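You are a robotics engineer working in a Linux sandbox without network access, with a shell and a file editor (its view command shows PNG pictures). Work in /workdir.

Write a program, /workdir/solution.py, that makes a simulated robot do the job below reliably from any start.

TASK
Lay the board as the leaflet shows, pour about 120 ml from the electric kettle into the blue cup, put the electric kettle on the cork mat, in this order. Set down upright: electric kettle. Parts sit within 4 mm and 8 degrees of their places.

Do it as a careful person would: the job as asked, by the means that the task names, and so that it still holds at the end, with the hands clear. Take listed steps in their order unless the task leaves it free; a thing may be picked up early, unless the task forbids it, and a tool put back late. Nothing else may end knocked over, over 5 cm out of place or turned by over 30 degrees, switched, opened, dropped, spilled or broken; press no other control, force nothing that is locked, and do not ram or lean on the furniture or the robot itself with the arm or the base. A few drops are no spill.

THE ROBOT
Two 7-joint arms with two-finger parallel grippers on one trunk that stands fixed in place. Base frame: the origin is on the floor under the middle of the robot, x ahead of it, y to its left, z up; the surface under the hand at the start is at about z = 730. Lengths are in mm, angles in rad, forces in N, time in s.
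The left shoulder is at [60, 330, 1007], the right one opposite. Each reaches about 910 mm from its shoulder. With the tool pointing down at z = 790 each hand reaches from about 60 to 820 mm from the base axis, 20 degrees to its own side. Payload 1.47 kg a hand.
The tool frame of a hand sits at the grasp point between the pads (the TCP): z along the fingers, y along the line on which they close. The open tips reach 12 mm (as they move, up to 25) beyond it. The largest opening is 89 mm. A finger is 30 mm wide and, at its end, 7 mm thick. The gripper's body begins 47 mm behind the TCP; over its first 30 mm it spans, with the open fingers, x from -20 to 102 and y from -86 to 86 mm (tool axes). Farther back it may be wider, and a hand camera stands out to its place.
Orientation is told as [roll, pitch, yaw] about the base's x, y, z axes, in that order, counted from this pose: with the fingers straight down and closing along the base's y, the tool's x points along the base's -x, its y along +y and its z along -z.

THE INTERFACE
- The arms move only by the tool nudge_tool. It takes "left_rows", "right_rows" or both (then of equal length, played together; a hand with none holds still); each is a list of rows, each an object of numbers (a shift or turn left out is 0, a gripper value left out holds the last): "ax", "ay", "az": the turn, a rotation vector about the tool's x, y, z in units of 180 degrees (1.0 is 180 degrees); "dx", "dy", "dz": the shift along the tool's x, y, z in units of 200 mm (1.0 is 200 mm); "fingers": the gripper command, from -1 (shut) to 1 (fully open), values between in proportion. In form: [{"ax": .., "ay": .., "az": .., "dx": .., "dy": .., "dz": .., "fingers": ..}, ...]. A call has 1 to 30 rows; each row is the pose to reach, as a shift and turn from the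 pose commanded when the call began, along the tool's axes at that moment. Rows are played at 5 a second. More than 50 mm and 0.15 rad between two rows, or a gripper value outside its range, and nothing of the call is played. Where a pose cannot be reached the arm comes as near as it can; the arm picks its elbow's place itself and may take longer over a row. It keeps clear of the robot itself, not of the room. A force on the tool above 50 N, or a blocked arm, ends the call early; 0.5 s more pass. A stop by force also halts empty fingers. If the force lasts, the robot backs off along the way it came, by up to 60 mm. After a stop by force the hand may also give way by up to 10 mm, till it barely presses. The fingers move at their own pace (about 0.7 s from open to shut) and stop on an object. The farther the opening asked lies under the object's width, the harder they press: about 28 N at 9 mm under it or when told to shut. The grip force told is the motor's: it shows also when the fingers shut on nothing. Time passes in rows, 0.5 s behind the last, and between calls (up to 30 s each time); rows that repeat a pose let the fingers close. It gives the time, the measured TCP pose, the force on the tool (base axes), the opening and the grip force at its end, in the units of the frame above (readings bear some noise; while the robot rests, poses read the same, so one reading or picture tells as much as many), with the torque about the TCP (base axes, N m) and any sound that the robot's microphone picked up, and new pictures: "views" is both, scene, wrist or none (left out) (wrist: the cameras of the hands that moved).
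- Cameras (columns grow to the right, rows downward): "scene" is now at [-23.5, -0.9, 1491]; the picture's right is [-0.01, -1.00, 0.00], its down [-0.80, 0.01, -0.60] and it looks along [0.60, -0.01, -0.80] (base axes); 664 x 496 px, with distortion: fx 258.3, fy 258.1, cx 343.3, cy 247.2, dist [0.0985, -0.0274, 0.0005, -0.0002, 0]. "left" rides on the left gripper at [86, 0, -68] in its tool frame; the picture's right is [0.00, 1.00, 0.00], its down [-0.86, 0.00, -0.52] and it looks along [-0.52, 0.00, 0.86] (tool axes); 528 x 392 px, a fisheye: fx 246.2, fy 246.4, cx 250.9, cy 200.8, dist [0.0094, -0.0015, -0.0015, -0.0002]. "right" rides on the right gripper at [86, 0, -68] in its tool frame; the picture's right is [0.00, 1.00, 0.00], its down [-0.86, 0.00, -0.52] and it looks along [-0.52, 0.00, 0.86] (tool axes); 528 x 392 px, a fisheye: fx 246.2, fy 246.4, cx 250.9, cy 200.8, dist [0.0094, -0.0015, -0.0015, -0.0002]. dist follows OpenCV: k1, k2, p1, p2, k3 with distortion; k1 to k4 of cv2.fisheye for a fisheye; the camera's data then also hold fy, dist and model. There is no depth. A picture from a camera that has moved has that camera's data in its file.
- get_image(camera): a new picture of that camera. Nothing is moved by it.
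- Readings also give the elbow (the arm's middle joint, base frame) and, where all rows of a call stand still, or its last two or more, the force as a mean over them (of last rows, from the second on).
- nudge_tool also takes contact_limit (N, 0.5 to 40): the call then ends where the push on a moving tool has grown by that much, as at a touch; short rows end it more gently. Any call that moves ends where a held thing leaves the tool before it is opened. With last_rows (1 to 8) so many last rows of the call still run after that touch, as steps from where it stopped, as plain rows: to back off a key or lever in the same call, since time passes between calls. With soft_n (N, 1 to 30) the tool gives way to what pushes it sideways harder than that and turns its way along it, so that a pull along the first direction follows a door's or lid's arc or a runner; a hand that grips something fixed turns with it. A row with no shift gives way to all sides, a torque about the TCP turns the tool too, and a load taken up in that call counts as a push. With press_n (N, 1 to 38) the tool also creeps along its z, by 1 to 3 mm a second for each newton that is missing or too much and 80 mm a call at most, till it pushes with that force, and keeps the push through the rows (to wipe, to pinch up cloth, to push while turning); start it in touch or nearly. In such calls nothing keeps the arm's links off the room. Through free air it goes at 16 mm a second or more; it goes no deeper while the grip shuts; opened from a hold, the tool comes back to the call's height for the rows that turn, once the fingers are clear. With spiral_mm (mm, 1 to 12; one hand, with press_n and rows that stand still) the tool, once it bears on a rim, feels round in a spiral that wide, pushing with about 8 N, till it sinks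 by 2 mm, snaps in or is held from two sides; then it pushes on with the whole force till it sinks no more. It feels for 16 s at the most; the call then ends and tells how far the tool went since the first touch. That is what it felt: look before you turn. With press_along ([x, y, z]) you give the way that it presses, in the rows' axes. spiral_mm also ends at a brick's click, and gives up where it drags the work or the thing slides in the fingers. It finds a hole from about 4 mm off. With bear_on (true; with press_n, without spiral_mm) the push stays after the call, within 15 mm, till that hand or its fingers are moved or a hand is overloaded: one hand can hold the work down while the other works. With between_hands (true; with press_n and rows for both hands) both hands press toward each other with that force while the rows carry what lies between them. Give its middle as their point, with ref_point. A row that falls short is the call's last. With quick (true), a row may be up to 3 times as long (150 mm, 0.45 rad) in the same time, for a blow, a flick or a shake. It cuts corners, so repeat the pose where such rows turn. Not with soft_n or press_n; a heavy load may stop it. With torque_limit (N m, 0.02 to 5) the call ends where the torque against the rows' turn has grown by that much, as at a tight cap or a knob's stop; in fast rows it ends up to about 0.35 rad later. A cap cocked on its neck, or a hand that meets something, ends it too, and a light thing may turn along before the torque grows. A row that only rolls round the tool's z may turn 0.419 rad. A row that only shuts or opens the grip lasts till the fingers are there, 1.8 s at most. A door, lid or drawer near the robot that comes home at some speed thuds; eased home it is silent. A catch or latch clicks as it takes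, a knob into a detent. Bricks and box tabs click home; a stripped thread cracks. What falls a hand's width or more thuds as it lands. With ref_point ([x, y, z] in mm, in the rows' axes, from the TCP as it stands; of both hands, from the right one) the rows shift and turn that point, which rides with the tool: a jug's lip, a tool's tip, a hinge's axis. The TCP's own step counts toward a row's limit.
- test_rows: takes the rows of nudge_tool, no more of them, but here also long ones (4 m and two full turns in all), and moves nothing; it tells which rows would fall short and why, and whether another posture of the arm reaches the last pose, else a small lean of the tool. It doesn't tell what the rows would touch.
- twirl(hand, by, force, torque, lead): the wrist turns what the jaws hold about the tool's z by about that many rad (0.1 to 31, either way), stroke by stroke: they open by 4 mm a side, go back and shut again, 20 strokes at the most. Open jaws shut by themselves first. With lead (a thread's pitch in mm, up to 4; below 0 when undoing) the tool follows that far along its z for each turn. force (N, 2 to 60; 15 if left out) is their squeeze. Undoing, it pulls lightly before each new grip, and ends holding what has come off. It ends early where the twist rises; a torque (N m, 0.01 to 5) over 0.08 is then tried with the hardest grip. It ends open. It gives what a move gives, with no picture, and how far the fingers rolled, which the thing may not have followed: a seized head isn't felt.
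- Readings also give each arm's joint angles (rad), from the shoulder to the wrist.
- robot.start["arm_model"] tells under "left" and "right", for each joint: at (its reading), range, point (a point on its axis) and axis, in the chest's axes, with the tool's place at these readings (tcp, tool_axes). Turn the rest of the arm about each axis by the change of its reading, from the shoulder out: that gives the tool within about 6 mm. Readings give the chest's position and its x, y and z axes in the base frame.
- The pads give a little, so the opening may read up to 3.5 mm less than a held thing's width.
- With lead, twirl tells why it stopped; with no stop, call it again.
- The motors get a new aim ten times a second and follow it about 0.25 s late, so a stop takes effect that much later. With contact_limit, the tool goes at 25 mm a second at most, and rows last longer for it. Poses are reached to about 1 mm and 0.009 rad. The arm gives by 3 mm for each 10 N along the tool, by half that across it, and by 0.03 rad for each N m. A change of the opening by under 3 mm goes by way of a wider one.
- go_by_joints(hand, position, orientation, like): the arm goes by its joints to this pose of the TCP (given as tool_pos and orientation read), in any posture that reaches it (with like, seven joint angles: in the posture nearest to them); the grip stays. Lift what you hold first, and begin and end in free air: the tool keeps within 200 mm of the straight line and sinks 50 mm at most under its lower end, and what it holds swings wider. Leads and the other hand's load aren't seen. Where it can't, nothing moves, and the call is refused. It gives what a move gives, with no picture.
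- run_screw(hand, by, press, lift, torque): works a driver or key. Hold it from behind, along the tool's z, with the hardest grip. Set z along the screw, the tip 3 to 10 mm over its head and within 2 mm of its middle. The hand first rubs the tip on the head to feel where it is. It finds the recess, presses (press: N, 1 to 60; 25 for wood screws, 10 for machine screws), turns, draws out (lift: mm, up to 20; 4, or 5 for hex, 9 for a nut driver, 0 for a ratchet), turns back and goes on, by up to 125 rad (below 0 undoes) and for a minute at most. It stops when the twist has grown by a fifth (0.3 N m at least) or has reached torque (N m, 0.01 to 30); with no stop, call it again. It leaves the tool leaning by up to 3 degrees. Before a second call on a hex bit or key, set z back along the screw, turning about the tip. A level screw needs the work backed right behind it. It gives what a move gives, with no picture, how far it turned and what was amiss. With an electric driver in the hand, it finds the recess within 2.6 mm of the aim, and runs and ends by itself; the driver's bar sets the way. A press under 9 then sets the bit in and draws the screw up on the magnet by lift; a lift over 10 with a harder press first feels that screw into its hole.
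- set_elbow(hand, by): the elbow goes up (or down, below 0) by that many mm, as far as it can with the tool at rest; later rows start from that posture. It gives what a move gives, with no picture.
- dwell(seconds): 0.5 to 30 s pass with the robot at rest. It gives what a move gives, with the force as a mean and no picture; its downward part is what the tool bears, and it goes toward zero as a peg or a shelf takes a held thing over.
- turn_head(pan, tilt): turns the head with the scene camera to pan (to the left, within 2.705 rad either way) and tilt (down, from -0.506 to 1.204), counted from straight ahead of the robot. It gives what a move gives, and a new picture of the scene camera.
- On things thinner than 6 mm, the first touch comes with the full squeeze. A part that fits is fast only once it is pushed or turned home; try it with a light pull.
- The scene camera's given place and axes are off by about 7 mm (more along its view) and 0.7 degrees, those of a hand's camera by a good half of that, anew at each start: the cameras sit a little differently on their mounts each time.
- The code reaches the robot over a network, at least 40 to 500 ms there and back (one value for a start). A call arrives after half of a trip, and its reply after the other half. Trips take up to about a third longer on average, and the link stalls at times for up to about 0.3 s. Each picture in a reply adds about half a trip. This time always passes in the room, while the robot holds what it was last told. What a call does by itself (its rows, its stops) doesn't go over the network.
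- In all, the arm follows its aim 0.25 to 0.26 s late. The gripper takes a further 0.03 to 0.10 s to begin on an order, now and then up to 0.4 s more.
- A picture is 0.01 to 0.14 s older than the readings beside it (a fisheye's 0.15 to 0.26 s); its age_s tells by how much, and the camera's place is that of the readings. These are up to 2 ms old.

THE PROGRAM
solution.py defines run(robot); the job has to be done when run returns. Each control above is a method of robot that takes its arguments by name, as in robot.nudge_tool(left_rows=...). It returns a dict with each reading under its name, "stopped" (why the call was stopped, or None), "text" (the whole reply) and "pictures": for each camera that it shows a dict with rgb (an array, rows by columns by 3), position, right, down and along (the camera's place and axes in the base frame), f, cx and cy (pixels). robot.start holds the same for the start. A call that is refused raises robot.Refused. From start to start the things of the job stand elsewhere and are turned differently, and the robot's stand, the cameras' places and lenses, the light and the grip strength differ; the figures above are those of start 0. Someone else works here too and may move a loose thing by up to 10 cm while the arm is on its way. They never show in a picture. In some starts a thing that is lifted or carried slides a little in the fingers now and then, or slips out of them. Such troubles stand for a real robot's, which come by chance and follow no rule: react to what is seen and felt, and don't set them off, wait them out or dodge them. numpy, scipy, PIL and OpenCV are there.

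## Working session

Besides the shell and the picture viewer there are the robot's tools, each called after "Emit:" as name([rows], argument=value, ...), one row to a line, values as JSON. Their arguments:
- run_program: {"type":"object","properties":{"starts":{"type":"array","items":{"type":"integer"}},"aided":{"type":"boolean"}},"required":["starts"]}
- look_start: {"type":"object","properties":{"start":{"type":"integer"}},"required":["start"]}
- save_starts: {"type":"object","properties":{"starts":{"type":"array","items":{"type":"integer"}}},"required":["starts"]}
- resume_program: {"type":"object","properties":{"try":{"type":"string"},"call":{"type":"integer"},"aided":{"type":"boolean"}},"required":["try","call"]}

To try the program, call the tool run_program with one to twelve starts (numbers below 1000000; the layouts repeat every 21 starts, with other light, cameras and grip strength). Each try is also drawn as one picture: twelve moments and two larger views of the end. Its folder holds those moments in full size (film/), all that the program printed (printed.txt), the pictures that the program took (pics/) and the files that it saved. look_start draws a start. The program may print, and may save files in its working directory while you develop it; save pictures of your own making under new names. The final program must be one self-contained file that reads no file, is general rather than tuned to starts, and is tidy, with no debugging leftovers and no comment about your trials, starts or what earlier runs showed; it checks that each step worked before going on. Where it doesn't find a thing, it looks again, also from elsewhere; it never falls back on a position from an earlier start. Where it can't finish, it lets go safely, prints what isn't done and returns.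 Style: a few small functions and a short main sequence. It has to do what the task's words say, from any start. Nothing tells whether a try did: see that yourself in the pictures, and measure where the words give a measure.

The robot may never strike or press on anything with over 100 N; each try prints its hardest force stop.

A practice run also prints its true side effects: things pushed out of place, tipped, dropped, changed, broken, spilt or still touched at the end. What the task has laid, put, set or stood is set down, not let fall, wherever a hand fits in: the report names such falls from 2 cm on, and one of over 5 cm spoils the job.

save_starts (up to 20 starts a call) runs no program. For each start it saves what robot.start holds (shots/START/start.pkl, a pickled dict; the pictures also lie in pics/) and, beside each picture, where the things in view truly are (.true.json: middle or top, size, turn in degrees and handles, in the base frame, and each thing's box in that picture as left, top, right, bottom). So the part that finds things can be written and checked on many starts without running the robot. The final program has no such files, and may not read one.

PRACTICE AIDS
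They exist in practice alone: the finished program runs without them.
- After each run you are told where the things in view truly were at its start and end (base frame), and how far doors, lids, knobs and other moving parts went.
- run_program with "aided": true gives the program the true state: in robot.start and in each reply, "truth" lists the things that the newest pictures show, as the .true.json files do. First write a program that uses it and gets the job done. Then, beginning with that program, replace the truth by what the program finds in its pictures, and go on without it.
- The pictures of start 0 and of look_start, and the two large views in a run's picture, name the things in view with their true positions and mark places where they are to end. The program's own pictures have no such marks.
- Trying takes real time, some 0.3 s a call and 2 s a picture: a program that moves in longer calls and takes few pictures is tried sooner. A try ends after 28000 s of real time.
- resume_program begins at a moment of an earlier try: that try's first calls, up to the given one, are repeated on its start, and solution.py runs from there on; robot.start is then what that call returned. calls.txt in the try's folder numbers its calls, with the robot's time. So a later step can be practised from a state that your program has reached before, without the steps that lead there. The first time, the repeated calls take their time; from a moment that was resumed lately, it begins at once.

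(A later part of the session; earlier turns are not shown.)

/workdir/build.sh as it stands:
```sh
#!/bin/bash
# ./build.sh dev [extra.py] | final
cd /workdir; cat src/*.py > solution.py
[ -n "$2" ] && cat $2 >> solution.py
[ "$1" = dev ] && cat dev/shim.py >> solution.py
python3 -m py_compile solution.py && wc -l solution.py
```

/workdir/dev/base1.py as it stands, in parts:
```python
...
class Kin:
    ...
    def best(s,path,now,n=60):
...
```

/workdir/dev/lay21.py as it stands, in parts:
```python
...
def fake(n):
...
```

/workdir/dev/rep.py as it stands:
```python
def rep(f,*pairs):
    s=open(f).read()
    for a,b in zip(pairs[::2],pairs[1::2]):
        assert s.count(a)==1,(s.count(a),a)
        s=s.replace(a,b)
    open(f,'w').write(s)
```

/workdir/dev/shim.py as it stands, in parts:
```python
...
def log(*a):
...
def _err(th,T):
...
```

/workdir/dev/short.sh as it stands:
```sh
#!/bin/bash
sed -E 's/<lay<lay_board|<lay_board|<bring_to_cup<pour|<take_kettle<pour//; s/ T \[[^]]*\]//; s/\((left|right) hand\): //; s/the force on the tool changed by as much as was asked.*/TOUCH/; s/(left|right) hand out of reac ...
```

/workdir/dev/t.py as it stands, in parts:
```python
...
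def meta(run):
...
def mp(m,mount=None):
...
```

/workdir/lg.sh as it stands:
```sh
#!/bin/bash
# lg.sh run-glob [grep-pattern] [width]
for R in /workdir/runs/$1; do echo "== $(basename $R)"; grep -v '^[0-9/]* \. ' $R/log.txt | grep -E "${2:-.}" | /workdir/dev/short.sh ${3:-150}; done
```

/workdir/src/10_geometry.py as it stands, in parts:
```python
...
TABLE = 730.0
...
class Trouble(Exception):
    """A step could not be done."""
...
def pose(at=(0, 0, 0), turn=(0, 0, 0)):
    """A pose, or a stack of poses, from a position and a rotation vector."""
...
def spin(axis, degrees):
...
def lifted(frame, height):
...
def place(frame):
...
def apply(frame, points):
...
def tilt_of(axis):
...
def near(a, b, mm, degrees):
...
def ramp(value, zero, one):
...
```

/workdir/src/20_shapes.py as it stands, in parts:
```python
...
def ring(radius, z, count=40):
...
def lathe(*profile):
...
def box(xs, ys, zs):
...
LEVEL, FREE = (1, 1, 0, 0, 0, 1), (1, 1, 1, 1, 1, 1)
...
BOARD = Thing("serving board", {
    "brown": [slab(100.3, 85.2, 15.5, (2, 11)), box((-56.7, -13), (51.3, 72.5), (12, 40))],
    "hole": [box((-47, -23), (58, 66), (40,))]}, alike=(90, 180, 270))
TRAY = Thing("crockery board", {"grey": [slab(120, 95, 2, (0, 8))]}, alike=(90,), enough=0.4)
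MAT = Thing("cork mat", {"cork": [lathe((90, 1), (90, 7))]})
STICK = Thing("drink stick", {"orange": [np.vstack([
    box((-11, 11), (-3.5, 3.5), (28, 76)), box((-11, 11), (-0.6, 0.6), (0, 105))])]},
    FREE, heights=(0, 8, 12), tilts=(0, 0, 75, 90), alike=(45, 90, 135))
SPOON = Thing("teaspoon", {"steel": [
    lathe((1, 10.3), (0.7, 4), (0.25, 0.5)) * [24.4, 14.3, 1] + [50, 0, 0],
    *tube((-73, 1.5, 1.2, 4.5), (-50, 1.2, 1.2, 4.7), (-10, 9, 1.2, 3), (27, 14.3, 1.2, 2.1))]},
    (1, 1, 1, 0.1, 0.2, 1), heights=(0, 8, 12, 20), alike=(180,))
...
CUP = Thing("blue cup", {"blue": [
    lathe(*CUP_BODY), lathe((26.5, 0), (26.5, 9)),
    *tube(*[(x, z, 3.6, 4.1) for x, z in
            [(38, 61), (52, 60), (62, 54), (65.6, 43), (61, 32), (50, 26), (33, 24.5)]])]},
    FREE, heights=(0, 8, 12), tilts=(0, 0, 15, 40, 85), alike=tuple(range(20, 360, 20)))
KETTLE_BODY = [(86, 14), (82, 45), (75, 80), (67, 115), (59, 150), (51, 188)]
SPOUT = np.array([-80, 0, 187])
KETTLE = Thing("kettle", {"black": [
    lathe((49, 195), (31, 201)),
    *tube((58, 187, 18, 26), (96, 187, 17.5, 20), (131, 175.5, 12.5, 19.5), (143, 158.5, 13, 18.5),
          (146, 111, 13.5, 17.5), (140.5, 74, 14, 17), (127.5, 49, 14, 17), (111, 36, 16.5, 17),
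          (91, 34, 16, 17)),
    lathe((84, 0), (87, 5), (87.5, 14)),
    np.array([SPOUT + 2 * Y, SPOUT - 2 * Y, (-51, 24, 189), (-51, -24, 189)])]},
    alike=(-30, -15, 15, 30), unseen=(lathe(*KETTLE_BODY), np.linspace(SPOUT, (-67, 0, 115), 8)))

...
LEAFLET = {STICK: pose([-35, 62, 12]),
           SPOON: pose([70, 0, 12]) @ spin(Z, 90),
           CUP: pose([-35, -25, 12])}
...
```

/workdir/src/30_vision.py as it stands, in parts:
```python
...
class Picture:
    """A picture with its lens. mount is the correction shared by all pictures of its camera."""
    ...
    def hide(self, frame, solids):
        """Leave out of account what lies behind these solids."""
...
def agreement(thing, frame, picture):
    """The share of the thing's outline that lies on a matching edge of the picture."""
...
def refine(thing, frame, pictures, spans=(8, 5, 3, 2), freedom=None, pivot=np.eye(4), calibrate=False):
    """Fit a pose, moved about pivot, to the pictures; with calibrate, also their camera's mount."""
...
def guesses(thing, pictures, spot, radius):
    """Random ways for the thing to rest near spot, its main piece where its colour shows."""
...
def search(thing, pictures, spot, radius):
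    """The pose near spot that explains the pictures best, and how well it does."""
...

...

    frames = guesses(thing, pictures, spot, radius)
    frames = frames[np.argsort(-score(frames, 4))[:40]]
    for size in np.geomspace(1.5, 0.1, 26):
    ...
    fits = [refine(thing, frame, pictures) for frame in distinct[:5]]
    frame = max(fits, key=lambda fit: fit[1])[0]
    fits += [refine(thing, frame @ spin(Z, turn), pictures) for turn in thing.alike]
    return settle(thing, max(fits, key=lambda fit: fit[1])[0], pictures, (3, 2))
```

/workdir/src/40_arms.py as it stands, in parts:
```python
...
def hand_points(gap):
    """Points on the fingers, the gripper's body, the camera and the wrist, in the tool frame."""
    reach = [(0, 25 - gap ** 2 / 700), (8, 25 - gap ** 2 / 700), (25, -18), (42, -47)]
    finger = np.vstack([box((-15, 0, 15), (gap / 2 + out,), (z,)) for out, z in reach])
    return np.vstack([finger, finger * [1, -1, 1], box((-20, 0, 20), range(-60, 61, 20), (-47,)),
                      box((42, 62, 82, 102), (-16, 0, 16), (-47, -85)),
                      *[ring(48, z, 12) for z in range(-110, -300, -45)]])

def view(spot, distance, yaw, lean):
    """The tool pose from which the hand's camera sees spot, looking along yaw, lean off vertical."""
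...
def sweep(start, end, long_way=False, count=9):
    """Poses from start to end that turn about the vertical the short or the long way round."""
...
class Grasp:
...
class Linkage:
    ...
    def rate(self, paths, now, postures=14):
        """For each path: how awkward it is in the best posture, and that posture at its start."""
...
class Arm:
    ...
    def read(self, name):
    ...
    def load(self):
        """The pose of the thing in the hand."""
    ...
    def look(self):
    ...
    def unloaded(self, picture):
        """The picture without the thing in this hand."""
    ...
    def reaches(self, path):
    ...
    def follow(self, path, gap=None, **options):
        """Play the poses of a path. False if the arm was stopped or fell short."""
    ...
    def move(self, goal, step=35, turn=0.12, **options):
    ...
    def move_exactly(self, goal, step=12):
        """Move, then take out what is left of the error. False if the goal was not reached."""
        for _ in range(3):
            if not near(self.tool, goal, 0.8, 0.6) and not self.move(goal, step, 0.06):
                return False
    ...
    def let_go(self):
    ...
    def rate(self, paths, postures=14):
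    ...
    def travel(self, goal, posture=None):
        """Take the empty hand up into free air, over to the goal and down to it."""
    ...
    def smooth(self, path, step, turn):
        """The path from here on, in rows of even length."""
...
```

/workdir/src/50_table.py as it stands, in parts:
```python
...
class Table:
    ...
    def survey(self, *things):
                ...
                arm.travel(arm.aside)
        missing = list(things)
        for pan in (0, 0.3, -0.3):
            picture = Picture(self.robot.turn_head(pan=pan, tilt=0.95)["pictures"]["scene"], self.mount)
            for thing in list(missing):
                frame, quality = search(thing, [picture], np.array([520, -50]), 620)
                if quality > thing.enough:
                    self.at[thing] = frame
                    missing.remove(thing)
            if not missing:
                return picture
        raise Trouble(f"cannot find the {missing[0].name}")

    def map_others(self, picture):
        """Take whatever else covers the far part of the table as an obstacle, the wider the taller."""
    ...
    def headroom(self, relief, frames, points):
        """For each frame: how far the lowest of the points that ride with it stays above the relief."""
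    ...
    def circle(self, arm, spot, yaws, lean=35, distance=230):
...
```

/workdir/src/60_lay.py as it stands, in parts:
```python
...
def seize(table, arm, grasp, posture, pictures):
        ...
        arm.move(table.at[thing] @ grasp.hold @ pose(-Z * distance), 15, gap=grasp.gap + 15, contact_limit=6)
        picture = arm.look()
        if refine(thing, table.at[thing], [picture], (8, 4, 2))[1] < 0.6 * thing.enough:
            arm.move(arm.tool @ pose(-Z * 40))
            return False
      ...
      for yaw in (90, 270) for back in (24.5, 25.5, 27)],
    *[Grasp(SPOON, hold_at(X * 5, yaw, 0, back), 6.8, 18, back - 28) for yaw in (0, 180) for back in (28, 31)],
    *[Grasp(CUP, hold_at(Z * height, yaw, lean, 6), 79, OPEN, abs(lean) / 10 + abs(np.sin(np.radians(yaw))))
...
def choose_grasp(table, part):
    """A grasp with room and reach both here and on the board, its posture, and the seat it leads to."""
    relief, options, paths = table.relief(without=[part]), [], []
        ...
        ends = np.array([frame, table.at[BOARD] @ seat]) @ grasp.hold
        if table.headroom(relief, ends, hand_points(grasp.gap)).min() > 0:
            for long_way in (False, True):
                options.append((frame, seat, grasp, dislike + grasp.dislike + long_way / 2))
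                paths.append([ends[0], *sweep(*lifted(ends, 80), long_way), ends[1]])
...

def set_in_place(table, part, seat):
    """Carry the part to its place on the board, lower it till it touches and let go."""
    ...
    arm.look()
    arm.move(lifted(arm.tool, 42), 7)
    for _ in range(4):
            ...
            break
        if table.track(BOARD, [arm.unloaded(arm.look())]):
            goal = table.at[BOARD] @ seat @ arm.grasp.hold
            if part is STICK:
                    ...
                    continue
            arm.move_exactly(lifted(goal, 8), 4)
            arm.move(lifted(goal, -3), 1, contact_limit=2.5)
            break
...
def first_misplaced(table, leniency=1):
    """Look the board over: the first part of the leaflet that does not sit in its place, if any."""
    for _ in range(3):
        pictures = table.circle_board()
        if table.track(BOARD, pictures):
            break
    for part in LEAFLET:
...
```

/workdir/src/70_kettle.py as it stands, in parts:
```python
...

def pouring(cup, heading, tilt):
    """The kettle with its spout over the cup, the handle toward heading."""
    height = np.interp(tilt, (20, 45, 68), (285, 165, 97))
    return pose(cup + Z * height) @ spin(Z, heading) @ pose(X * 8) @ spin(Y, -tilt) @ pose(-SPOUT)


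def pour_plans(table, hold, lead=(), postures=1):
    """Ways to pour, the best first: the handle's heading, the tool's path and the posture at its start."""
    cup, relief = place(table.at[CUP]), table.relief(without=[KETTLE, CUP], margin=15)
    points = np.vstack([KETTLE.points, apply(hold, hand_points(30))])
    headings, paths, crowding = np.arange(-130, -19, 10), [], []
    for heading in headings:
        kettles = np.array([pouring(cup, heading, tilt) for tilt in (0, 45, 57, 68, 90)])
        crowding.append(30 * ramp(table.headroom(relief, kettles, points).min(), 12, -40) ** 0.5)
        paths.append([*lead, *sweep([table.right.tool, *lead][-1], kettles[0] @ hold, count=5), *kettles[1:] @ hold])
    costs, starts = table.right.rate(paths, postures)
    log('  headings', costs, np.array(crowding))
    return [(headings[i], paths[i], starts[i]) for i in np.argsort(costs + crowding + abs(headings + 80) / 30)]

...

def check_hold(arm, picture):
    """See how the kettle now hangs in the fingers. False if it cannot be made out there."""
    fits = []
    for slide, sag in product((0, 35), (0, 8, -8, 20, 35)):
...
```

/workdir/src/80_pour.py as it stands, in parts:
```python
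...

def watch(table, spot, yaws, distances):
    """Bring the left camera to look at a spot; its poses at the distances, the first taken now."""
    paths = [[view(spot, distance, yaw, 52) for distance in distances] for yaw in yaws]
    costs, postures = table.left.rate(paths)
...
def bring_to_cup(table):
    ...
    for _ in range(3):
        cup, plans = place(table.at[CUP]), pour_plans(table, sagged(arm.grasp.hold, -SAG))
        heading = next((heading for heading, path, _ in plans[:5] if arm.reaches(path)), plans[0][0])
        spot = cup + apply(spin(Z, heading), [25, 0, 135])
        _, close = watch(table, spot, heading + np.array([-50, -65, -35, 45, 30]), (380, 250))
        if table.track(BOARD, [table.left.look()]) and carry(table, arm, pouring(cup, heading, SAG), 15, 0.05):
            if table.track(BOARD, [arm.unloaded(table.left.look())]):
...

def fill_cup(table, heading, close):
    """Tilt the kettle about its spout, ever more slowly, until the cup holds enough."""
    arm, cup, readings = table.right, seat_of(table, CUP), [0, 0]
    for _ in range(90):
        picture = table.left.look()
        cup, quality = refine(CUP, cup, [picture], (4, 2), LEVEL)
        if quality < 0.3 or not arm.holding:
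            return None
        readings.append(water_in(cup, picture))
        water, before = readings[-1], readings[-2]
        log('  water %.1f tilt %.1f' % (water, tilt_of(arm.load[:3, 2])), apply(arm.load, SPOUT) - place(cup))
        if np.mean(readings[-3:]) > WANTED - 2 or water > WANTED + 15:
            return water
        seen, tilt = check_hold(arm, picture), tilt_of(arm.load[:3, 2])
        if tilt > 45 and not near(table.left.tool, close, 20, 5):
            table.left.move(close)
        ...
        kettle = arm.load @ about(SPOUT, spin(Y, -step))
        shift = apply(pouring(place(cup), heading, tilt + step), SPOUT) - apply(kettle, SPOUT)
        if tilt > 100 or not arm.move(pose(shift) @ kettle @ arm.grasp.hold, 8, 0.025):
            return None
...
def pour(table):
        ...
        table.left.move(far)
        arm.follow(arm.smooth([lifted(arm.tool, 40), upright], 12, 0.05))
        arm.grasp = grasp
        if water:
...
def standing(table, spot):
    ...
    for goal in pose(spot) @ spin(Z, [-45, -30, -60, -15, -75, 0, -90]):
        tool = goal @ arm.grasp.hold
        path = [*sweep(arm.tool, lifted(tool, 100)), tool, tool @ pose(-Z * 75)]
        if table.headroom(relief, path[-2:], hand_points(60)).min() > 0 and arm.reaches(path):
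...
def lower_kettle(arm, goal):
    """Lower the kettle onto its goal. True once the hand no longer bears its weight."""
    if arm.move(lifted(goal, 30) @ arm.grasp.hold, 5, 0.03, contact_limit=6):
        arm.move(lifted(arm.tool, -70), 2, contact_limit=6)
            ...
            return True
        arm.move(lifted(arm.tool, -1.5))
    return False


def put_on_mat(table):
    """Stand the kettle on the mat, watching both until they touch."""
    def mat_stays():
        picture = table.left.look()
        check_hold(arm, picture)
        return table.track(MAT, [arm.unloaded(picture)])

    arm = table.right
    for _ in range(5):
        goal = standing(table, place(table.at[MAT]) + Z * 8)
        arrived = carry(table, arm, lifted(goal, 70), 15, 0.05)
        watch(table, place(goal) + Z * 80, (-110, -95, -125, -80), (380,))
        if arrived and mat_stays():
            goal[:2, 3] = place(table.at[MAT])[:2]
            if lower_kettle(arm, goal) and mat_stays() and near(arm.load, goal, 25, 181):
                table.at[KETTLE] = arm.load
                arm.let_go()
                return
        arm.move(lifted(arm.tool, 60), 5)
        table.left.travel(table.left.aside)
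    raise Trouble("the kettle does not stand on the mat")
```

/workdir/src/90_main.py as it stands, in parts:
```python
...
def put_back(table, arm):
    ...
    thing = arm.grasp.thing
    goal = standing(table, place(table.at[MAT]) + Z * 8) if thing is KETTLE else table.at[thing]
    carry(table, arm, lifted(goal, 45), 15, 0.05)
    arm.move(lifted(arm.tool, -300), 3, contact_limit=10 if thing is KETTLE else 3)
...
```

View /tmp/a.png

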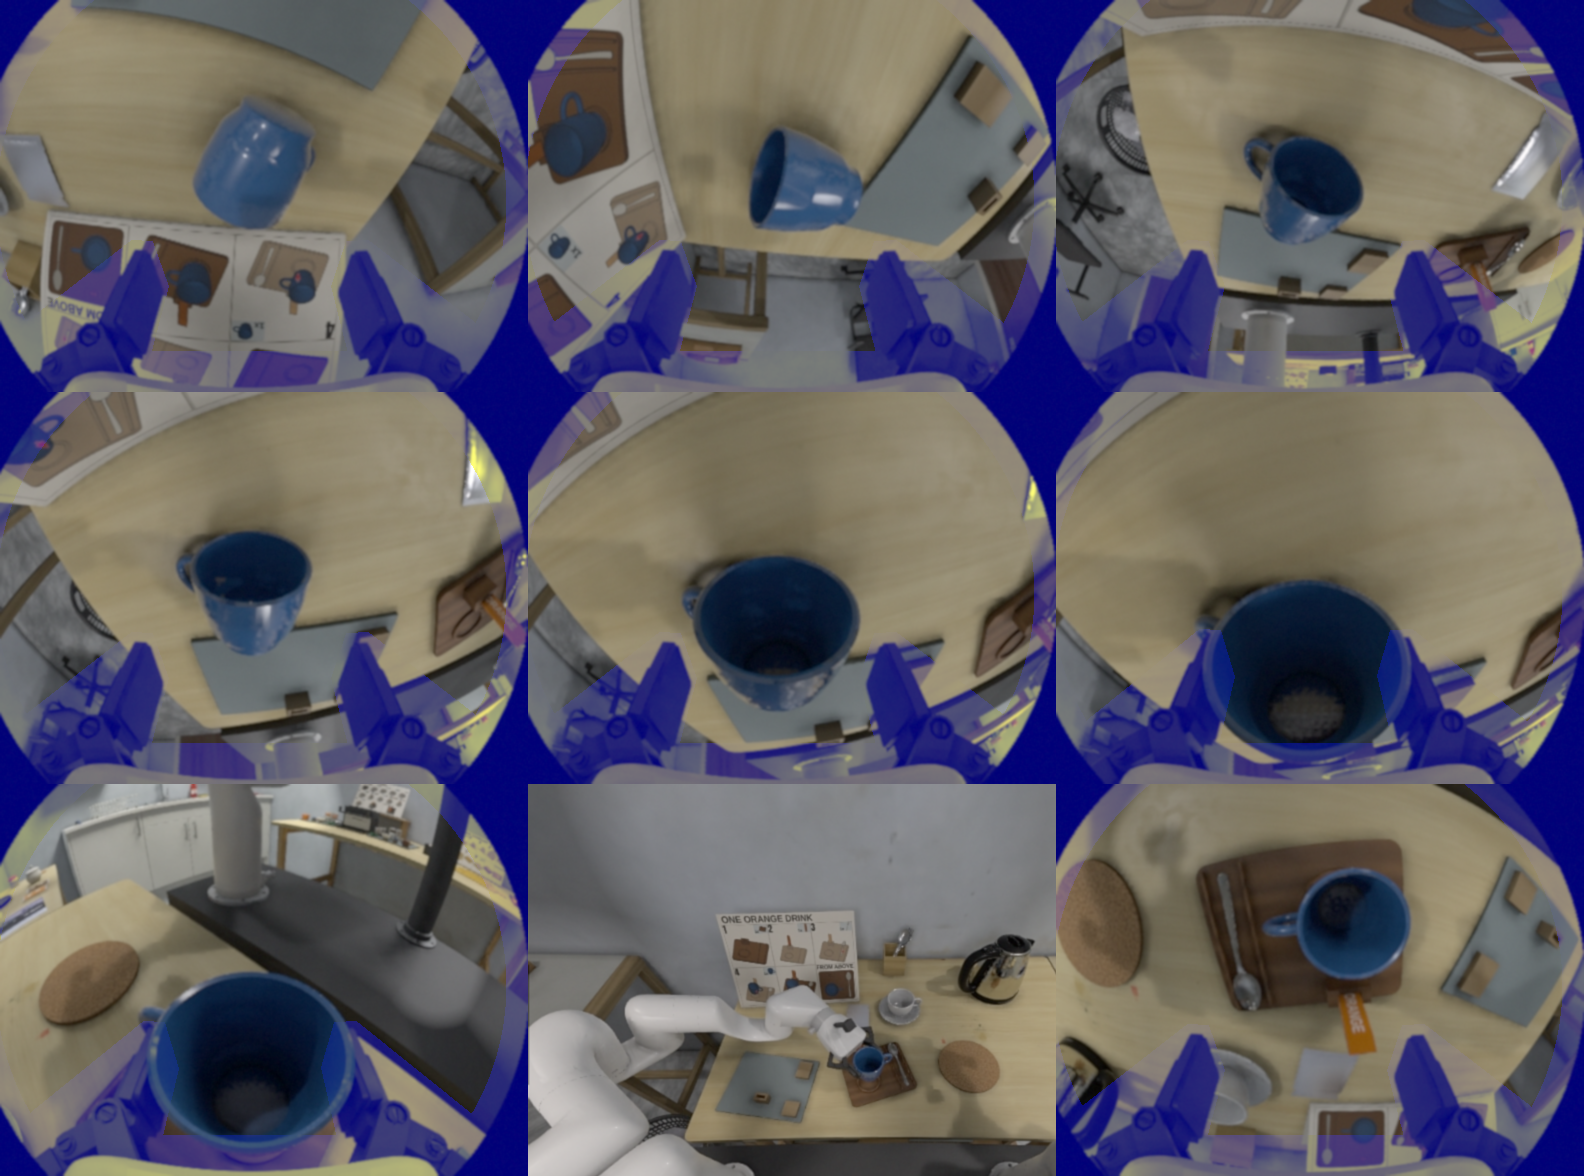

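```bash
cd /workdir && cat > /tmp/e.py <<'E'
exec(open('/workdir/dev/rep.py').read())
rep('src/20_shapes.py','''    alike=(-30, -15, 15, 30), unseen=(lathe(*KETTLE_BODY), np.linspace(SPOUT, (-67, 0, 115), 8)))''',
'''    heights=(0, 0, 8), alike=(-30, -15, 15, 30),
    unseen=(lathe((20, 0), (55, 0), *KETTLE_BODY), np.linspace(SPOUT, (-67, 0, 115), 8)))''',
'''KETTLE_BODY = [(86, 14), (82, 45), (75, 80), (67, 115), (59, 150), (51, 188)]''',
'''KETTLE_BODY = [(86, 14), (84, 30), (82, 45), (79, 62), (75, 80), (71, 97), (67, 115), (59, 150), (51, 188)]''')
rep('src/30_vision.py','''    frames = guesses(thing, pictures, spot, radius)
''','''    def merit(fit):
        return fit[1] - ramp(apply(fit[0], thing.points)[:, 2].min(), TABLE - 5, TABLE - 100)

    frames = guesses(thing, pictures, spot, radius)
''','''    frame = max(fits, key=lambda fit: fit[1])[0]
    fits +=''','''    frame = max(fits, key=merit)[0]
    fits +=''','''max(fits, key=lambda fit: fit[1])[0], pictures, (3, 2))''','''max(fits, key=merit)[0], pictures, (3, 2))''')
rep('src/40_arms.py','''    reach = [(0, 25 - gap ** 2 / 700), (8, 25 - gap ** 2 / 700), (25, -18), (42, -47)]
    finger = np.vstack([box((-15, 0, 15), (gap / 2 + out,), (z,)) for out, z in reach])
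    return np.vstack([finger, finger * [1, -1, 1], box((-20, 0, 20), range(-60, 61, 20), (-47,)),
                      box((42, 62, 82, 102), (-16, 0, 16), (-47, -85)),
                      *[ring(48, z, 12) for z in range(-110, -300, -45)]])''',
'''    tip = 25 - gap ** 2 / 700
    reach = [(0, tip), (8, tip), (16, -2), (25, -18), (34, -33), (42, -47)]
    finger = np.vstack([box((-15, 0, 15), (gap / 2 + out,), (z,)) for out, z in reach])
    return np.vstack([finger, finger * [1, -1, 1], box((-20, 0, 20), range(-60, 61, 20), (-47, -66)),
                      box((42, 62, 82, 102), (-16, 0, 16), (-47, -66, -85)),
                      *[ring(48, z, 16) for z in range(-85, -300, -20)]])''',
'''not self.move(goal, step, 0.06):''','''not self.move(goal, step, 0.06, contact_limit=6):''')
rep('src/50_table.py','''        missing = list(things)
        for pan in (0, 0.3, -0.3):
            picture = Picture(self.robot.turn_head(pan=pan, tilt=0.95)["pictures"]["scene"], self.mount)
            for thing in list(missing):
                frame, quality = search(thing, [picture], np.array([520, -50]), 620)
                if quality > thing.enough:
                    self.at[thing] = frame
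                    missing.remove(thing)
            if not missing:
                return picture
        raise Trouble(f"cannot find the {missing[0].name}")
''','''        pictures, surplus = [], dict.fromkeys(things, 0)
        for pan in (0, -0.25, 0.25):
            doubtful = [thing for thing in things if surplus[thing] < 0.15]
            if doubtful:
                pictures.append(Picture(self.robot.turn_head(pan=pan, tilt=0.95)["pictures"]["scene"], self.mount))
            for thing in doubtful:
                frame, quality = search(thing, pictures[-1:], np.array([520, -50]), 620)
                if quality - thing.enough > surplus[thing]:
                    self.at[thing], surplus[thing] = frame, quality - thing.enough
        for thing in things:
            if surplus[thing] == 0:
                raise Trouble(f"cannot find the {thing.name}")
        return pictures[0]
''')
rep('src/60_lay.py','''    """A grasp with room and reach both here and on the board, its posture, and the seat it leads to."""''',
'''    """A grasp from above with room and reach both here and on the board, its posture and its seat."""''',
'''        if table.headroom(relief, ends, hand_points(grasp.gap)).min() > 0:
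            for long_way in (False, True):
                options.append((frame, seat, grasp, dislike + grasp.dislike + long_way / 2))''',
'''        ways_in = ends[:, None] @ pose(np.outer([0, 25, 50, 75], -Z))
        crowding = max(0, -table.headroom(relief, ways_in, hand_points(grasp.gap)).min())
        if tilt_of(-ends[0, :3, 2]) < 45 and crowding < 10:
            for long_way in (False, True):
                options.append((frame, seat, grasp, dislike + grasp.dislike + long_way / 2 + 20 * crowding ** 0.5))''',
'''    *[Grasp(SPOON, hold_at(X * 5, yaw, 0, back), 6.8, 18, back - 28) for yaw in (0, 180) for back in (28, 31)],''',
'''    *[Grasp(SPOON, hold_at(X * along, yaw, 0, back), 6.5, 18, back - 28)
      for yaw in (0, 180) for along, back in [(5, 28), (5, 31), (12, 33.5)]],''',
'''def set_in_place(table, part, seat):''','''def has_slid(arm, picture):
    """See whether the cup or the spoon has slid between the pads, and if so, take that into account."""
    part, hold = arm.grasp.thing, arm.grasp.hold
    frame, quality = refine(part, arm.load, [picture], (24, 16, 10, 6, 3, 2), (1, 0.1, 1, 0, 0.5, 0), hold)
    if part is STICK or near(frame, arm.load, 3, 6) or quality < agreement(part, arm.load, picture) + 0.3:
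        return False
    log('  slid', part.name, _err(part, arm.load), _err(part, frame))
    arm.grasp = replace(arm.grasp, hold=inv(frame) @ arm.tool)
    return True


def set_in_place(table, part, seat):''','''    arm.look()
    arm.move(lifted(arm.tool, 42), 7)''','''    arm.move(lifted(arm.tool, 42), 7)''',
'''        if table.track(BOARD, [arm.unloaded(arm.look())]):
            goal =''','''        picture = arm.look()
        if not has_slid(arm, picture) and table.track(BOARD, [arm.unloaded(picture)]):
            goal =''','''            arm.move_exactly(lifted(goal, 8), 4)
            arm.move(lifted(goal, -3), 1, contact_limit=2.5)''','''            arm.move_exactly(lifted(goal, 8), 3)
            arm.move(lifted(goal, -3), 1, contact_limit=2.5)''')
rep('src/70_kettle.py','''def pouring(cup, heading, tilt):
    """The kettle with its spout over the cup, the handle toward heading."""
    height = np.interp(tilt, (20, 45, 68), (285, 165, 97))
    return pose(cup + Z * height) @ spin(Z, heading) @ pose(X * 8) @ spin(Y, -tilt) @ pose(-SPOUT)
''','''def pouring(table, relief, heading, tilt):
    """The kettle with its spout over the cup and its handle toward heading, as low as there is room for."""
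    tilts = np.arange(tilt, max(tilt, 88) + 1, 3)
    spout = pose(place(table.at[CUP]) + Z * 97) @ spin(Z, heading) @ pose(X * 8)
    kettles = spout @ spin(Y, -tilts) @ pose(-SPOUT)
    lack = np.interp(tilts, (40, 72), (45, 12)) - table.headroom(relief, kettles, KETTLE.points)
    return lifted(kettles[0], max(0, *lack))
''','''    cup, relief = place(table.at[CUP]), table.relief(without=[KETTLE, CUP], margin=15)
    points = np.vstack([KETTLE.points, apply(hold, hand_points(30))])
    headings, paths, crowding = np.arange(-130, -19, 10), [], []
    for heading in headings:
        kettles = np.array([pouring(cup, heading, tilt) for tilt in (0, 45, 57, 68, 90)])
        crowding.append(30 * ramp(table.headroom(relief, kettles, points).min(), 12, -40) ** 0.5)
        paths.append([*lead, *sweep([table.right.tool, *lead][-1], kettles[0] @ hold, count=5), *kettles[1:] @ hold])
    costs, starts = table.right.rate(paths, postures)
    log('  headings', costs, np.array(crowding))
    return [(headings[i], paths[i], starts[i]) for i in np.argsort(costs + crowding + abs(headings + 80) / 30)]''',
'''    relief, headings, paths, heights = table.relief([KETTLE], 15), np.arange(-100, 11, 10), [], []
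    over_mat = pose(place(table.at[MAT]) + Z * 80) @ spin(Z, -45) @ hold
    for heading in headings:
        kettles = np.array([pouring(table, relief, heading, tilt) for tilt in (0, 45, 68, 88)])
        tools = kettles @ hold
        heights.append(apply(kettles[-1], SPOUT)[2])
        paths.append([*lead, *sweep([table.right.tool, *lead][-1], tools[0], count=5),
                      *tools[[1, 2, 3, 1]], *sweep(tools[0], over_mat, count=4)])
    costs, starts = table.right.rate(paths, postures)
    log('  headings', costs, np.int32(heights) - 839)
    order = np.argsort(costs + np.divide(heights, 4) + abs(headings + 55) / 15)
    return [(headings[i], paths[i], starts[i]) for i in order]''')
rep('src/80_pour.py','''        cup, plans = place(table.at[CUP]), pour_plans(table, sagged(arm.grasp.hold, -SAG))
        heading = next((heading for heading, path, _ in plans[:5] if arm.reaches(path)), plans[0][0])
        spot = cup + apply(spin(Z, heading), [25, 0, 135])
        _, close = watch(table, spot, heading + np.array([-50, -65, -35, 45, 30]), (380, 250))
        if table.track(BOARD, [table.left.look()]) and carry(table, arm, pouring(cup, heading, SAG), 15, 0.05):''',
'''        plans = pour_plans(table, sagged(arm.grasp.hold, -SAG))
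        heading = next((heading for heading, path, _ in plans if arm.reaches(path)), plans[0][0])
        log('  heading', heading)
        goal = pouring(table, table.relief([KETTLE], 15), heading, SAG)
        spot = place(table.at[CUP]) + apply(spin(Z, heading), [25, 0, 135])
        _, close = watch(table, spot, heading + np.array([-50, -65, -35, 45, 30]), (380, 250))
        if table.track(BOARD, [table.left.look()]) and carry(table, arm, goal, 15, 0.05):''',
'''def fill_cup(table, heading, close):''','''def fill_cup(table, relief, heading, close):''',
'''    arm, cup, readings = table.right, seat_of(table, CUP), [0, 0]''','''    arm, readings = table.right, [0, 0]''',
'''        cup, quality = refine(CUP, cup, [picture], (4, 2), LEVEL)''','''        table.at[CUP], quality = refine(CUP, seat_of(table, CUP), [picture], (8, 4, 2), LEVEL)''',
'''water_in(cup, picture))
        water''','''water_in(table.at[CUP], picture))
        water''','''- place(cup))
        if np.mean''','''- place(table.at[CUP]))
        if np.mean''',
'''        seen, tilt = check_hold(arm, picture), tilt_of(arm.load[:3, 2])
''','''        check_hold(arm, picture)
        tilt = tilt_of(arm.load[:3, 2])
''','''pouring(place(cup), heading, tilt + step)''','''pouring(table, relief, heading, tilt + step)''',
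'''arm.grasp.hold, 8, 0.025):''','''arm.grasp.hold, 5, 0.025, contact_limit=6):''',
'''    for _ in range(3):
        heading, close = bring_to_cup(table)
        upright, far = arm.tool, table.left.tool
        water = fill_cup(table, heading, close)''','''    for extra_room in (0, 20, 40):
        heading, close = bring_to_cup(table)
        relief, far = table.relief([KETTLE], 15) + extra_room, table.left.tool
        water = fill_cup(table, relief, heading, close)''',
'''        arm.follow(arm.smooth([lifted(arm.tool, 40), upright], 12, 0.05))
''','''        tilts = np.linspace(tilt_of(arm.load[:3, 2]), 0, 6)
        arm.follow(arm.smooth([pouring(table, relief + 15, heading, tilt) @ arm.grasp.hold for tilt in tilts], 12, 0.05))
''','''        tool = goal @ arm.grasp.hold
        path =''','''        tool = goal @ arm.grasp.hold
        path =''','''        arm.move(lifted(arm.tool, -1.5))
    return False
''','''        if not arm.move(lifted(arm.tool, -1.5)):
            break
    return False


def covers_mat(table):
    """Look from above whether the mat lies under the kettle rather than beside it."""
    spot = place(table.at[KETTLE])
    pictures = table.circle(table.right, spot, (-60, 0), 15, 480)
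    table.at[KETTLE], _ = search(KETTLE, pictures, spot, 100)
    for picture in pictures:
        picture.hide(table.at[KETTLE], KETTLE.solids)
    frame, quality = search(MAT, pictures, spot, 130)
    table.at[MAT] = frame if quality > 0.3 else pose([*place(table.at[KETTLE])[:2], TABLE])
    return near(table.at[MAT], table.at[KETTLE], 25, 181)
''')
s=open('src/80_pour.py').read()
s=s[:s.index('def put_on_mat')]+'''def put_on_mat(table):
    """Stand the kettle on the mat, the left camera watching both."""
    arm = table.right
    for _ in range(5):
        if not arm.holding:
            take_kettle(table)
        goal = standing(table, place(table.at[MAT]) + Z * 8)
        arrived = carry(table, arm, lifted(goal, 70), 15, 0.05)
        watch(table, place(goal) + Z * 80, (-110, -95, -125, -80), (380,))
        picture = table.left.look()
        table.left.travel(table.left.aside)
        check_hold(arm, picture)
        if table.track(MAT, [arm.unloaded(picture)]) and arrived:
            goal[:2, 3] = place(table.at[MAT])[:2]
            if lower_kettle(arm, goal):
                table.at[KETTLE] = goal
                arm.let_go()
                if covers_mat(table):
                    return
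    raise Trouble("the kettle does not stand on the mat")


'''
open('src/80_pour.py','w').write(s)
E
python3 /tmp/e.py; ./lg.sh '01[68]_start*' 'search.*survey' 100 | head -50;  ./lg.sh '018_start11' 'hold kettle|mat' 130 | tail -8; grep -h 'lower_kettle' runs/018_start1[134]/log.txt | dev/short.sh 110 | head -20
```

```text
== 016_start1
3/5 search serving board pic 0 q 0.98 [6.2 6.9 0. -0.4 0.] survey
3/5 search crockery board pic 0 q 0.89 ('at', array([399.4, 327.7, 730.]), 90) survey
3/5 search blue cup pic 0 q 0.94 [11.5 9.6 0. -0.7 0.] survey
3/5 search cork mat pic 0 q 0.90 [3.1 4.5 0. 0. 0.] survey
3/5 search kettle pic 0 q 0.93 [3.5 -3.6 0.5 -1.3 0.] survey
== 016_start15
3/5 search serving board pic 0 q 0.99 [-4. -2.1 0. -0. 0.] survey
3/5 search crockery board pic 0 q 0.96 ('at', array([314.8, 302.2, 730.]), -86) survey
3/5 search blue cup pic 0 q 0.99 [12.3 11.8 -19.2 9.6 -4.5] survey
3/5 search cork mat pic 0 q 0.99 [-6.6 0.4 0. 0. 0.] survey
3/5 search kettle pic 0 q 0.95 [-11.4 2.2 0.5 -0.2 0.] survey
== 016_start19
3/5 search serving board pic 0 q 0.96 [-8. 2.2 0. 0.7 0.] survey
3/5 search crockery board pic 0 q 0.94 ('at', array([319.3, 298.5, 730.]), 81) survey
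3/5 search blue cup pic 0 q 1.00 [-7.4 -14.5 4.9 -177.8 2.] survey
3/5 search cork mat pic 0 q 0.99 [-7.3 0.3 0. 0. 0.] survey
3/5 search kettle pic 0 q 0.91 [-2.2 1.8 0.5 -0.4 0.] survey
== 018_start11
3/10 search serving board pic 0 q 0.95 [-12.7 -1.6 0. -0.8 0.] survey
3/10 search crockery board pic 0 q 0.84 ('at', array([396.1, 242.9, 730.]), -98) survey
3/10 search blue cup pic 0 q 0.95 [8.8 5.1 -28.7 -13.2 96.3] survey
3/10 search cork mat pic 0 q 0.96 [-16.4 6.7 0. -0. 0.] survey
3/10 search kettle pic 0 q 0.86 [-26.8 11.8 0.5 -0. 0.] survey
247/435 search cork mat pic 82 q 0.44 [17.4 372.5 0. -0. 0.] survey<track<mat_stays<put_on_mat
248/437 search cork mat pic 83 q 0.45 [17.1 370.4 0. -0. 0.] survey<track<mat_stays<put_on_mat
249/439 search cork mat pic 84 q 0.44 [18.9 375.3 0. -0. 0.] survey<track<mat_stays<put_on_mat
== 018_start12
3/9 search serving board pic 0 q 0.99 [-9.5 7.9 0. 0.9 0.] survey
3/9 search crockery board pic 0 q 0.84 [-14. 5.6 0. 0.4 0.] survey
3/9 search blue cup pic 0 q 0.61 [11.5 21.4 -37.6 175. 54.9] survey
3/9 search cork mat pic 0 q 1.00 [-5.6 8.8 0. 0. 0.] survey
3/9 search kettle pic 0 q 0.93 [-6.7 12.3 0.5 1.4 0.] survey
== 018_start13
3/9 search serving board pic 0 q 0.99 [-8.3 1. 0. -0.5 0.] survey
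3/9 search crockery board pic 0 q 0.87 [-7.2 2.6 0. 0.2 0.] survey
3/9 search blue cup pic 0 q 0.95 [-3.8 31.7 -17.6 92.2 13.7] survey
3/9 search cork mat pic 0 q 1.00 [-12.2 1.7 0. 0. 0.] survey
3/9 search kettle pic 0 q 0.96 [-11.8 -0.9 0.5 -0.6 0.] survey
180/327 search kettle pic 51 q 0.96 [-11.9 -0.9 0.5 -0.6 0.] survey<places<find
294/501 search cork mat pic 100 q 0.40 [-72.4 371.5 0. 0. 0.] survey<track<mat_stays<put_on_mat
295/503 search cork mat pic 101 q 0.39 [-72.5 368.8 0. -0. 0.] survey<track<mat_stays<put_on_mat
296/505 search cork mat pic 102 q 0.39 [-70.4 374.2 0. 0. 0.] survey<track<mat_stays<put_on_mat
== 018_start14
3/5 search serving board pic 0 q 0.98 [-13.6 2.9 0. 0.2 0.] survey
3/5 search crockery board pic 0 q 0.81 ('at', array([439.5, 219.5, 730.]), -90) survey
3/5 search blue cup pic 0 q 0.96 [1.4 7.8 -28.2 -2.9 94.1] survey
3/5 search cork mat pic 0 q 0.96 [-13.7 10.7 0. -0. 0.] survey
3/5 search kettle pic 0 q 0.40 [-520.2 913.6 0.5 -85.9 0.] survey
4/12 search kettle pic 1 q 0.50 [-521.8 915.1 0.5 -87.1 0.] survey
240/422 refine cork mat pic 80 q 0.98 [1.3 -0. 0. -0. 0.] track<mat_stays<put_on_mat
242/429 ! nu r [462.9 -491.3 853.] F [-0.1 0.1 -8.6] g 30.9 28.3 lower_kettle<put_on_mat row 17 TOUCH
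245/431 hold kettle q 0.79 [3.3 12.1 5.7 -4.1 0.4] 1
245/431 refine cork mat pic 81 q 0.00 [1. -0.2 0. -0. 0.] track<mat_stays<put_on_mat
245/431 search cork mat pic 81 q 0.07 [103.9 15.2 0. -0. 0.] track<mat_stays<put_on_mat
247/435 search cork mat pic 82 q 0.44 [17.4 372.5 0. -0. 0.] survey<track<mat_stays<put_on_mat
248/437 search cork mat pic 83 q 0.45 [17.1 370.4 0. -0. 0.] survey<track<mat_stays<put_on_mat
249/439 search cork mat pic 84 q 0.44 [18.9 375.3 0. -0. 0.] survey<track<mat_stays<put_on_mat
241/425 . nu r [463.5 -491.2 881.6] F [-0.1 -0.6 -8.] g 31.5 28.1 lower_kettle<put_on_mat
242/429 ! nu r [462.9 -491.3 853.] F [-0.1 0.1 -8.6] g 30.9 28.3 lower_kettle<put_on_mat row 17 TOUCH
243/430 . nu r [463.5 -491.5 852.6] F [-0.4 -0.7 -4.5] g 30.9 28.1 lower_kettle<put_on_mat
244/431 . nu r [463.9 -491.8 852.1] F [-0.4 -2.1 0.] g 30.9 27.8 lower_kettle<put_on_mat
288/488 . nu r [522.8 -396.3 877.4] F [-0.5 -0.3 -8.8] g 29.2 27.8 lower_kettle<put_on_mat
289/492 ! nu r [523.5 -395.4 850.] F [-1.2 0.2 -6.7] g 29.2 28.4 lower_kettle<put_on_mat row 17 TOUCH
290/493 . nu r [523.5 -395.9 849.9] F [1. -0.5 -4.1] g 29.2 27.8 lower_kettle<put_on_mat
291/494 . nu r [523.7 -396.1 849.6] F [2.4 -0.1 1.7] g 29.2 27.8 lower_kettle<put_on_mat
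348/619 . nu r [566.3 -477.1 878.4] F [0. 1. -9.3] g 29.4 28.2 lower_kettle<put_on_mat
349/623 ! nu r [567.4 -475.9 849.3] F [-0.6 -0.8 -6.4] g 29.4 28.3 lower_kettle<put_on_mat row 18 TOUCH
350/624 . nu r [567.1 -475.4 849.2] F [0.1 -1.3 -5.4] g 29.4 28.1 lower_kettle<put_on_mat
351/625 . nu r [567.2 -475.3 849.] F [0.1 -1.9 0.2] g 29.4 27.8 lower_kettle<put_on_mat
```

```bash
cd /workdir && cat > /tmp/e.py <<'E'
exec(open('/workdir/dev/rep.py').read())
rep('src/50_table.py','''        pictures, surplus = [], dict.fromkeys(things, 0)
        for pan in (0, -0.25, 0.25):
            doubtful = [thing for thing in things if surplus[thing] < 0.15]
''','''        pictures, best = [], {thing: thing.enough for thing in things}
        for pan, leftward, radius in [(0, -50, 620), (-0.25, -370, 320), (0.25, 270, 320), (0, -50, 320)]:
            doubtful = [thing for thing in things if best[thing] < 0.72]
''','''np.array([520, -50]), 620)
                if quality - thing.enough > surplus[thing]:
                    self.at[thing], surplus[thing] = frame, quality - thing.enough
''','''np.array([520, leftward]), radius)
                if quality > best[thing]:
                    self.at[thing], best[thing] = frame, quality
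''','''if surplus[thing] == 0:''','''if best[thing] == thing.enough:''')
rep('src/80_pour.py','''    """Lower the kettle onto its goal. True once the hand no longer bears its weight."""
    if arm.move(lifted(goal, 30) @ arm.grasp.hold, 5, 0.03, contact_limit=6):''','''    """Lower the kettle onto its goal, the wrist kept up. True once the hand no longer bears its weight."""
    tool = lifted(goal, 30) @ arm.grasp.hold
    if arm.move(tool @ spin(Y, min(0, tilt_of(tool[:3, 2]) - 97)), 5, 0.03, contact_limit=6):''')
rep('src/90_main.py','''    goal = standing(table, place(table.at[MAT]) + Z * 8) if thing is KETTLE else table.at[thing]
    carry(table, arm, lifted(goal, 45), 15, 0.05)''','''    carry(table, arm, lifted(table.at[thing], 45), 15, 0.05)''')
E
python3 /tmp/e.py; cat > /tmp/a.py <<'E'
exec(open('/workdir/dev/lay21.py').read())
log=print
np.set_printoptions(precision=0)
for run in ['016_start1','016_start15','018_start11','018_start12','018_start13','018_start14','018_start16','018_start19']:
    M=meta(run); n=int(run.split('start')[1]); tb,T=fake(n); p=mp(M[0])
    for th in (BOARD,TRAY,CUP,MAT): tb.at[th]=search(th,[p],np.array([520,-50]),620)[0]
    tb.at[KETTLE],q=search(KETTLE,[p],np.array([520,-370]),320)
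    tb.at.pop(STICK,0);tb.at.pop(SPOON,0)
    tb.map_others(p)
    for th in LEAFLET: tb.at[th]=seat_of(tb,th)
    k=tb.at[KETTLE]; tb.at[KETTLE]=k@spin(Z,-90-handle_heading(tb))
    tool=tb.at[KETTLE]@HANDLE_GRASPS[0].hold
    t0=time.time()
    pl=pour_plans(tb,HANDLE_GRASPS[0].hold,[tool@pose(-Z*100),tool,lifted(tool,120)],14)
    r=tb.relief([KETTLE],15)
    print(run,'q%.2f'%q,pl[0][0],[int(apply(pouring(tb,r,pl[0][0],t),SPOUT)[2]-742) for t in (0,11,20,30,45,57,68,77,88)],'%.1fs'%(time.time()-t0))
E
python3 /tmp/a.py
```

```text
  headings [37. 33. 21. 12. 12. 12. 12. 12. 12. 12. 12. 12.] [ 0  0  0  0  0  0  0  6 13 14 14 14]
016_start1 q0.94 -50 [337, 331, 309, 249, 213, 165, 109, 97, 97] 0.2s
  headings [253.  86.  59.  53.  35.  29.  23.  17.  14.  11.  11.  13.] [0 0 0 0 0 0 0 0 0 0 0 0]
016_start15 q0.95 -10 [337, 300, 286, 232, 188, 146, 110, 97, 97] 0.2s
  headings [219. 132.  50.  34.  27.  18.  14.  12.  12.  12.   8.  10.] [ 0  0  0  0  0  2 10 13 14 14 14 13]
018_start11 q0.86 0 [337, 328, 326, 313, 232, 195, 153, 128, 111] 0.2s
  headings [28. 21. 12. 15. 15. 10.  9.  9.  9.  9. 10. 33.] [13 14 14 13 10  2  0  0  0  0  0  0]
018_start12 q0.93 -40 [337, 331, 320, 263, 226, 195, 153, 122, 97] 0.2s
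  headings [42. 38. 26. 15. 11. 15. 11. 12. 13. 12. 11. 11.] [10  2  0  0  0  0  0  0  0  0  0  0]
018_start13 q0.96 -60 [337, 316, 265, 249, 218, 175, 127, 97, 97] 0.2s
  headings [56. 43. 31. 23. 19. 13.  9.  9.  9. 10. 12. 14.] [0 0 0 0 0 0 0 0 0 0 0 0]
018_start14 q0.91 -40 [303, 300, 265, 254, 226, 182, 145, 113, 97] 0.2s
  headings [49. 46. 39. 32. 18. 13. 10. 10. 10. 10. 10. 10.] [0 0 0 0 0 0 0 0 0 0 0 0]
018_start16 q0.95 -40 [303, 300, 286, 229, 196, 166, 120, 97, 97] 0.2s
  headings [117.  78.  57.  48.  32.  25.  20.  14.   9.  11.  10.  11.] [ 0  0  0  0  0  0  0  0  2  6 13 14]
018_start19 q0.91 -20 [337, 331, 325, 269, 205, 166, 130, 113, 99] 0.2s
```

```bash
cd /workdir && cat > /tmp/e.py <<'E'
exec(open('/workdir/dev/rep.py').read())
rep('src/70_kettle.py','(0, 45, 68, 88)','(0, 45, 77, 88)','apply(kettles[-1], SPOUT)','apply(kettles[2], SPOUT)')
rep('src/80_pour.py','''def watch(table, spot, yaws, distances):
    """Bring the left camera to look at a spot; its poses at the distances, the first taken now."""
    paths = [[view(spot, distance, yaw, 52) for distance in distances] for yaw in yaws]''',
'''def watch(table, yaws, *sights):
    """The left hand's poses for looking at spots from distances, all from one side. It takes the first."""
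    paths = [[view(spot, distance, yaw, 52) for spot, distance in sights] for yaw in yaws]''',
'''watch(table, spot, heading + np.array([-50, -65, -35, 45, 30]), (380, 250))''','''watch(table, heading + np.array([-50, -65, -35, 45, 30]), (spot + Z * 40, 380), (spot, 250))''',
'''watch(table, place(goal) + Z * 80, (-110, -95, -125, -80), (380,))''','''watch(table, (-110, -95, -125, -80), (place(goal) + Z * 80, 380))''',
'tilt > 45 and','tilt > 55 and')
E
python3 /tmp/e.py; ./build.sh dev
```

```text
1358 solution.py
```

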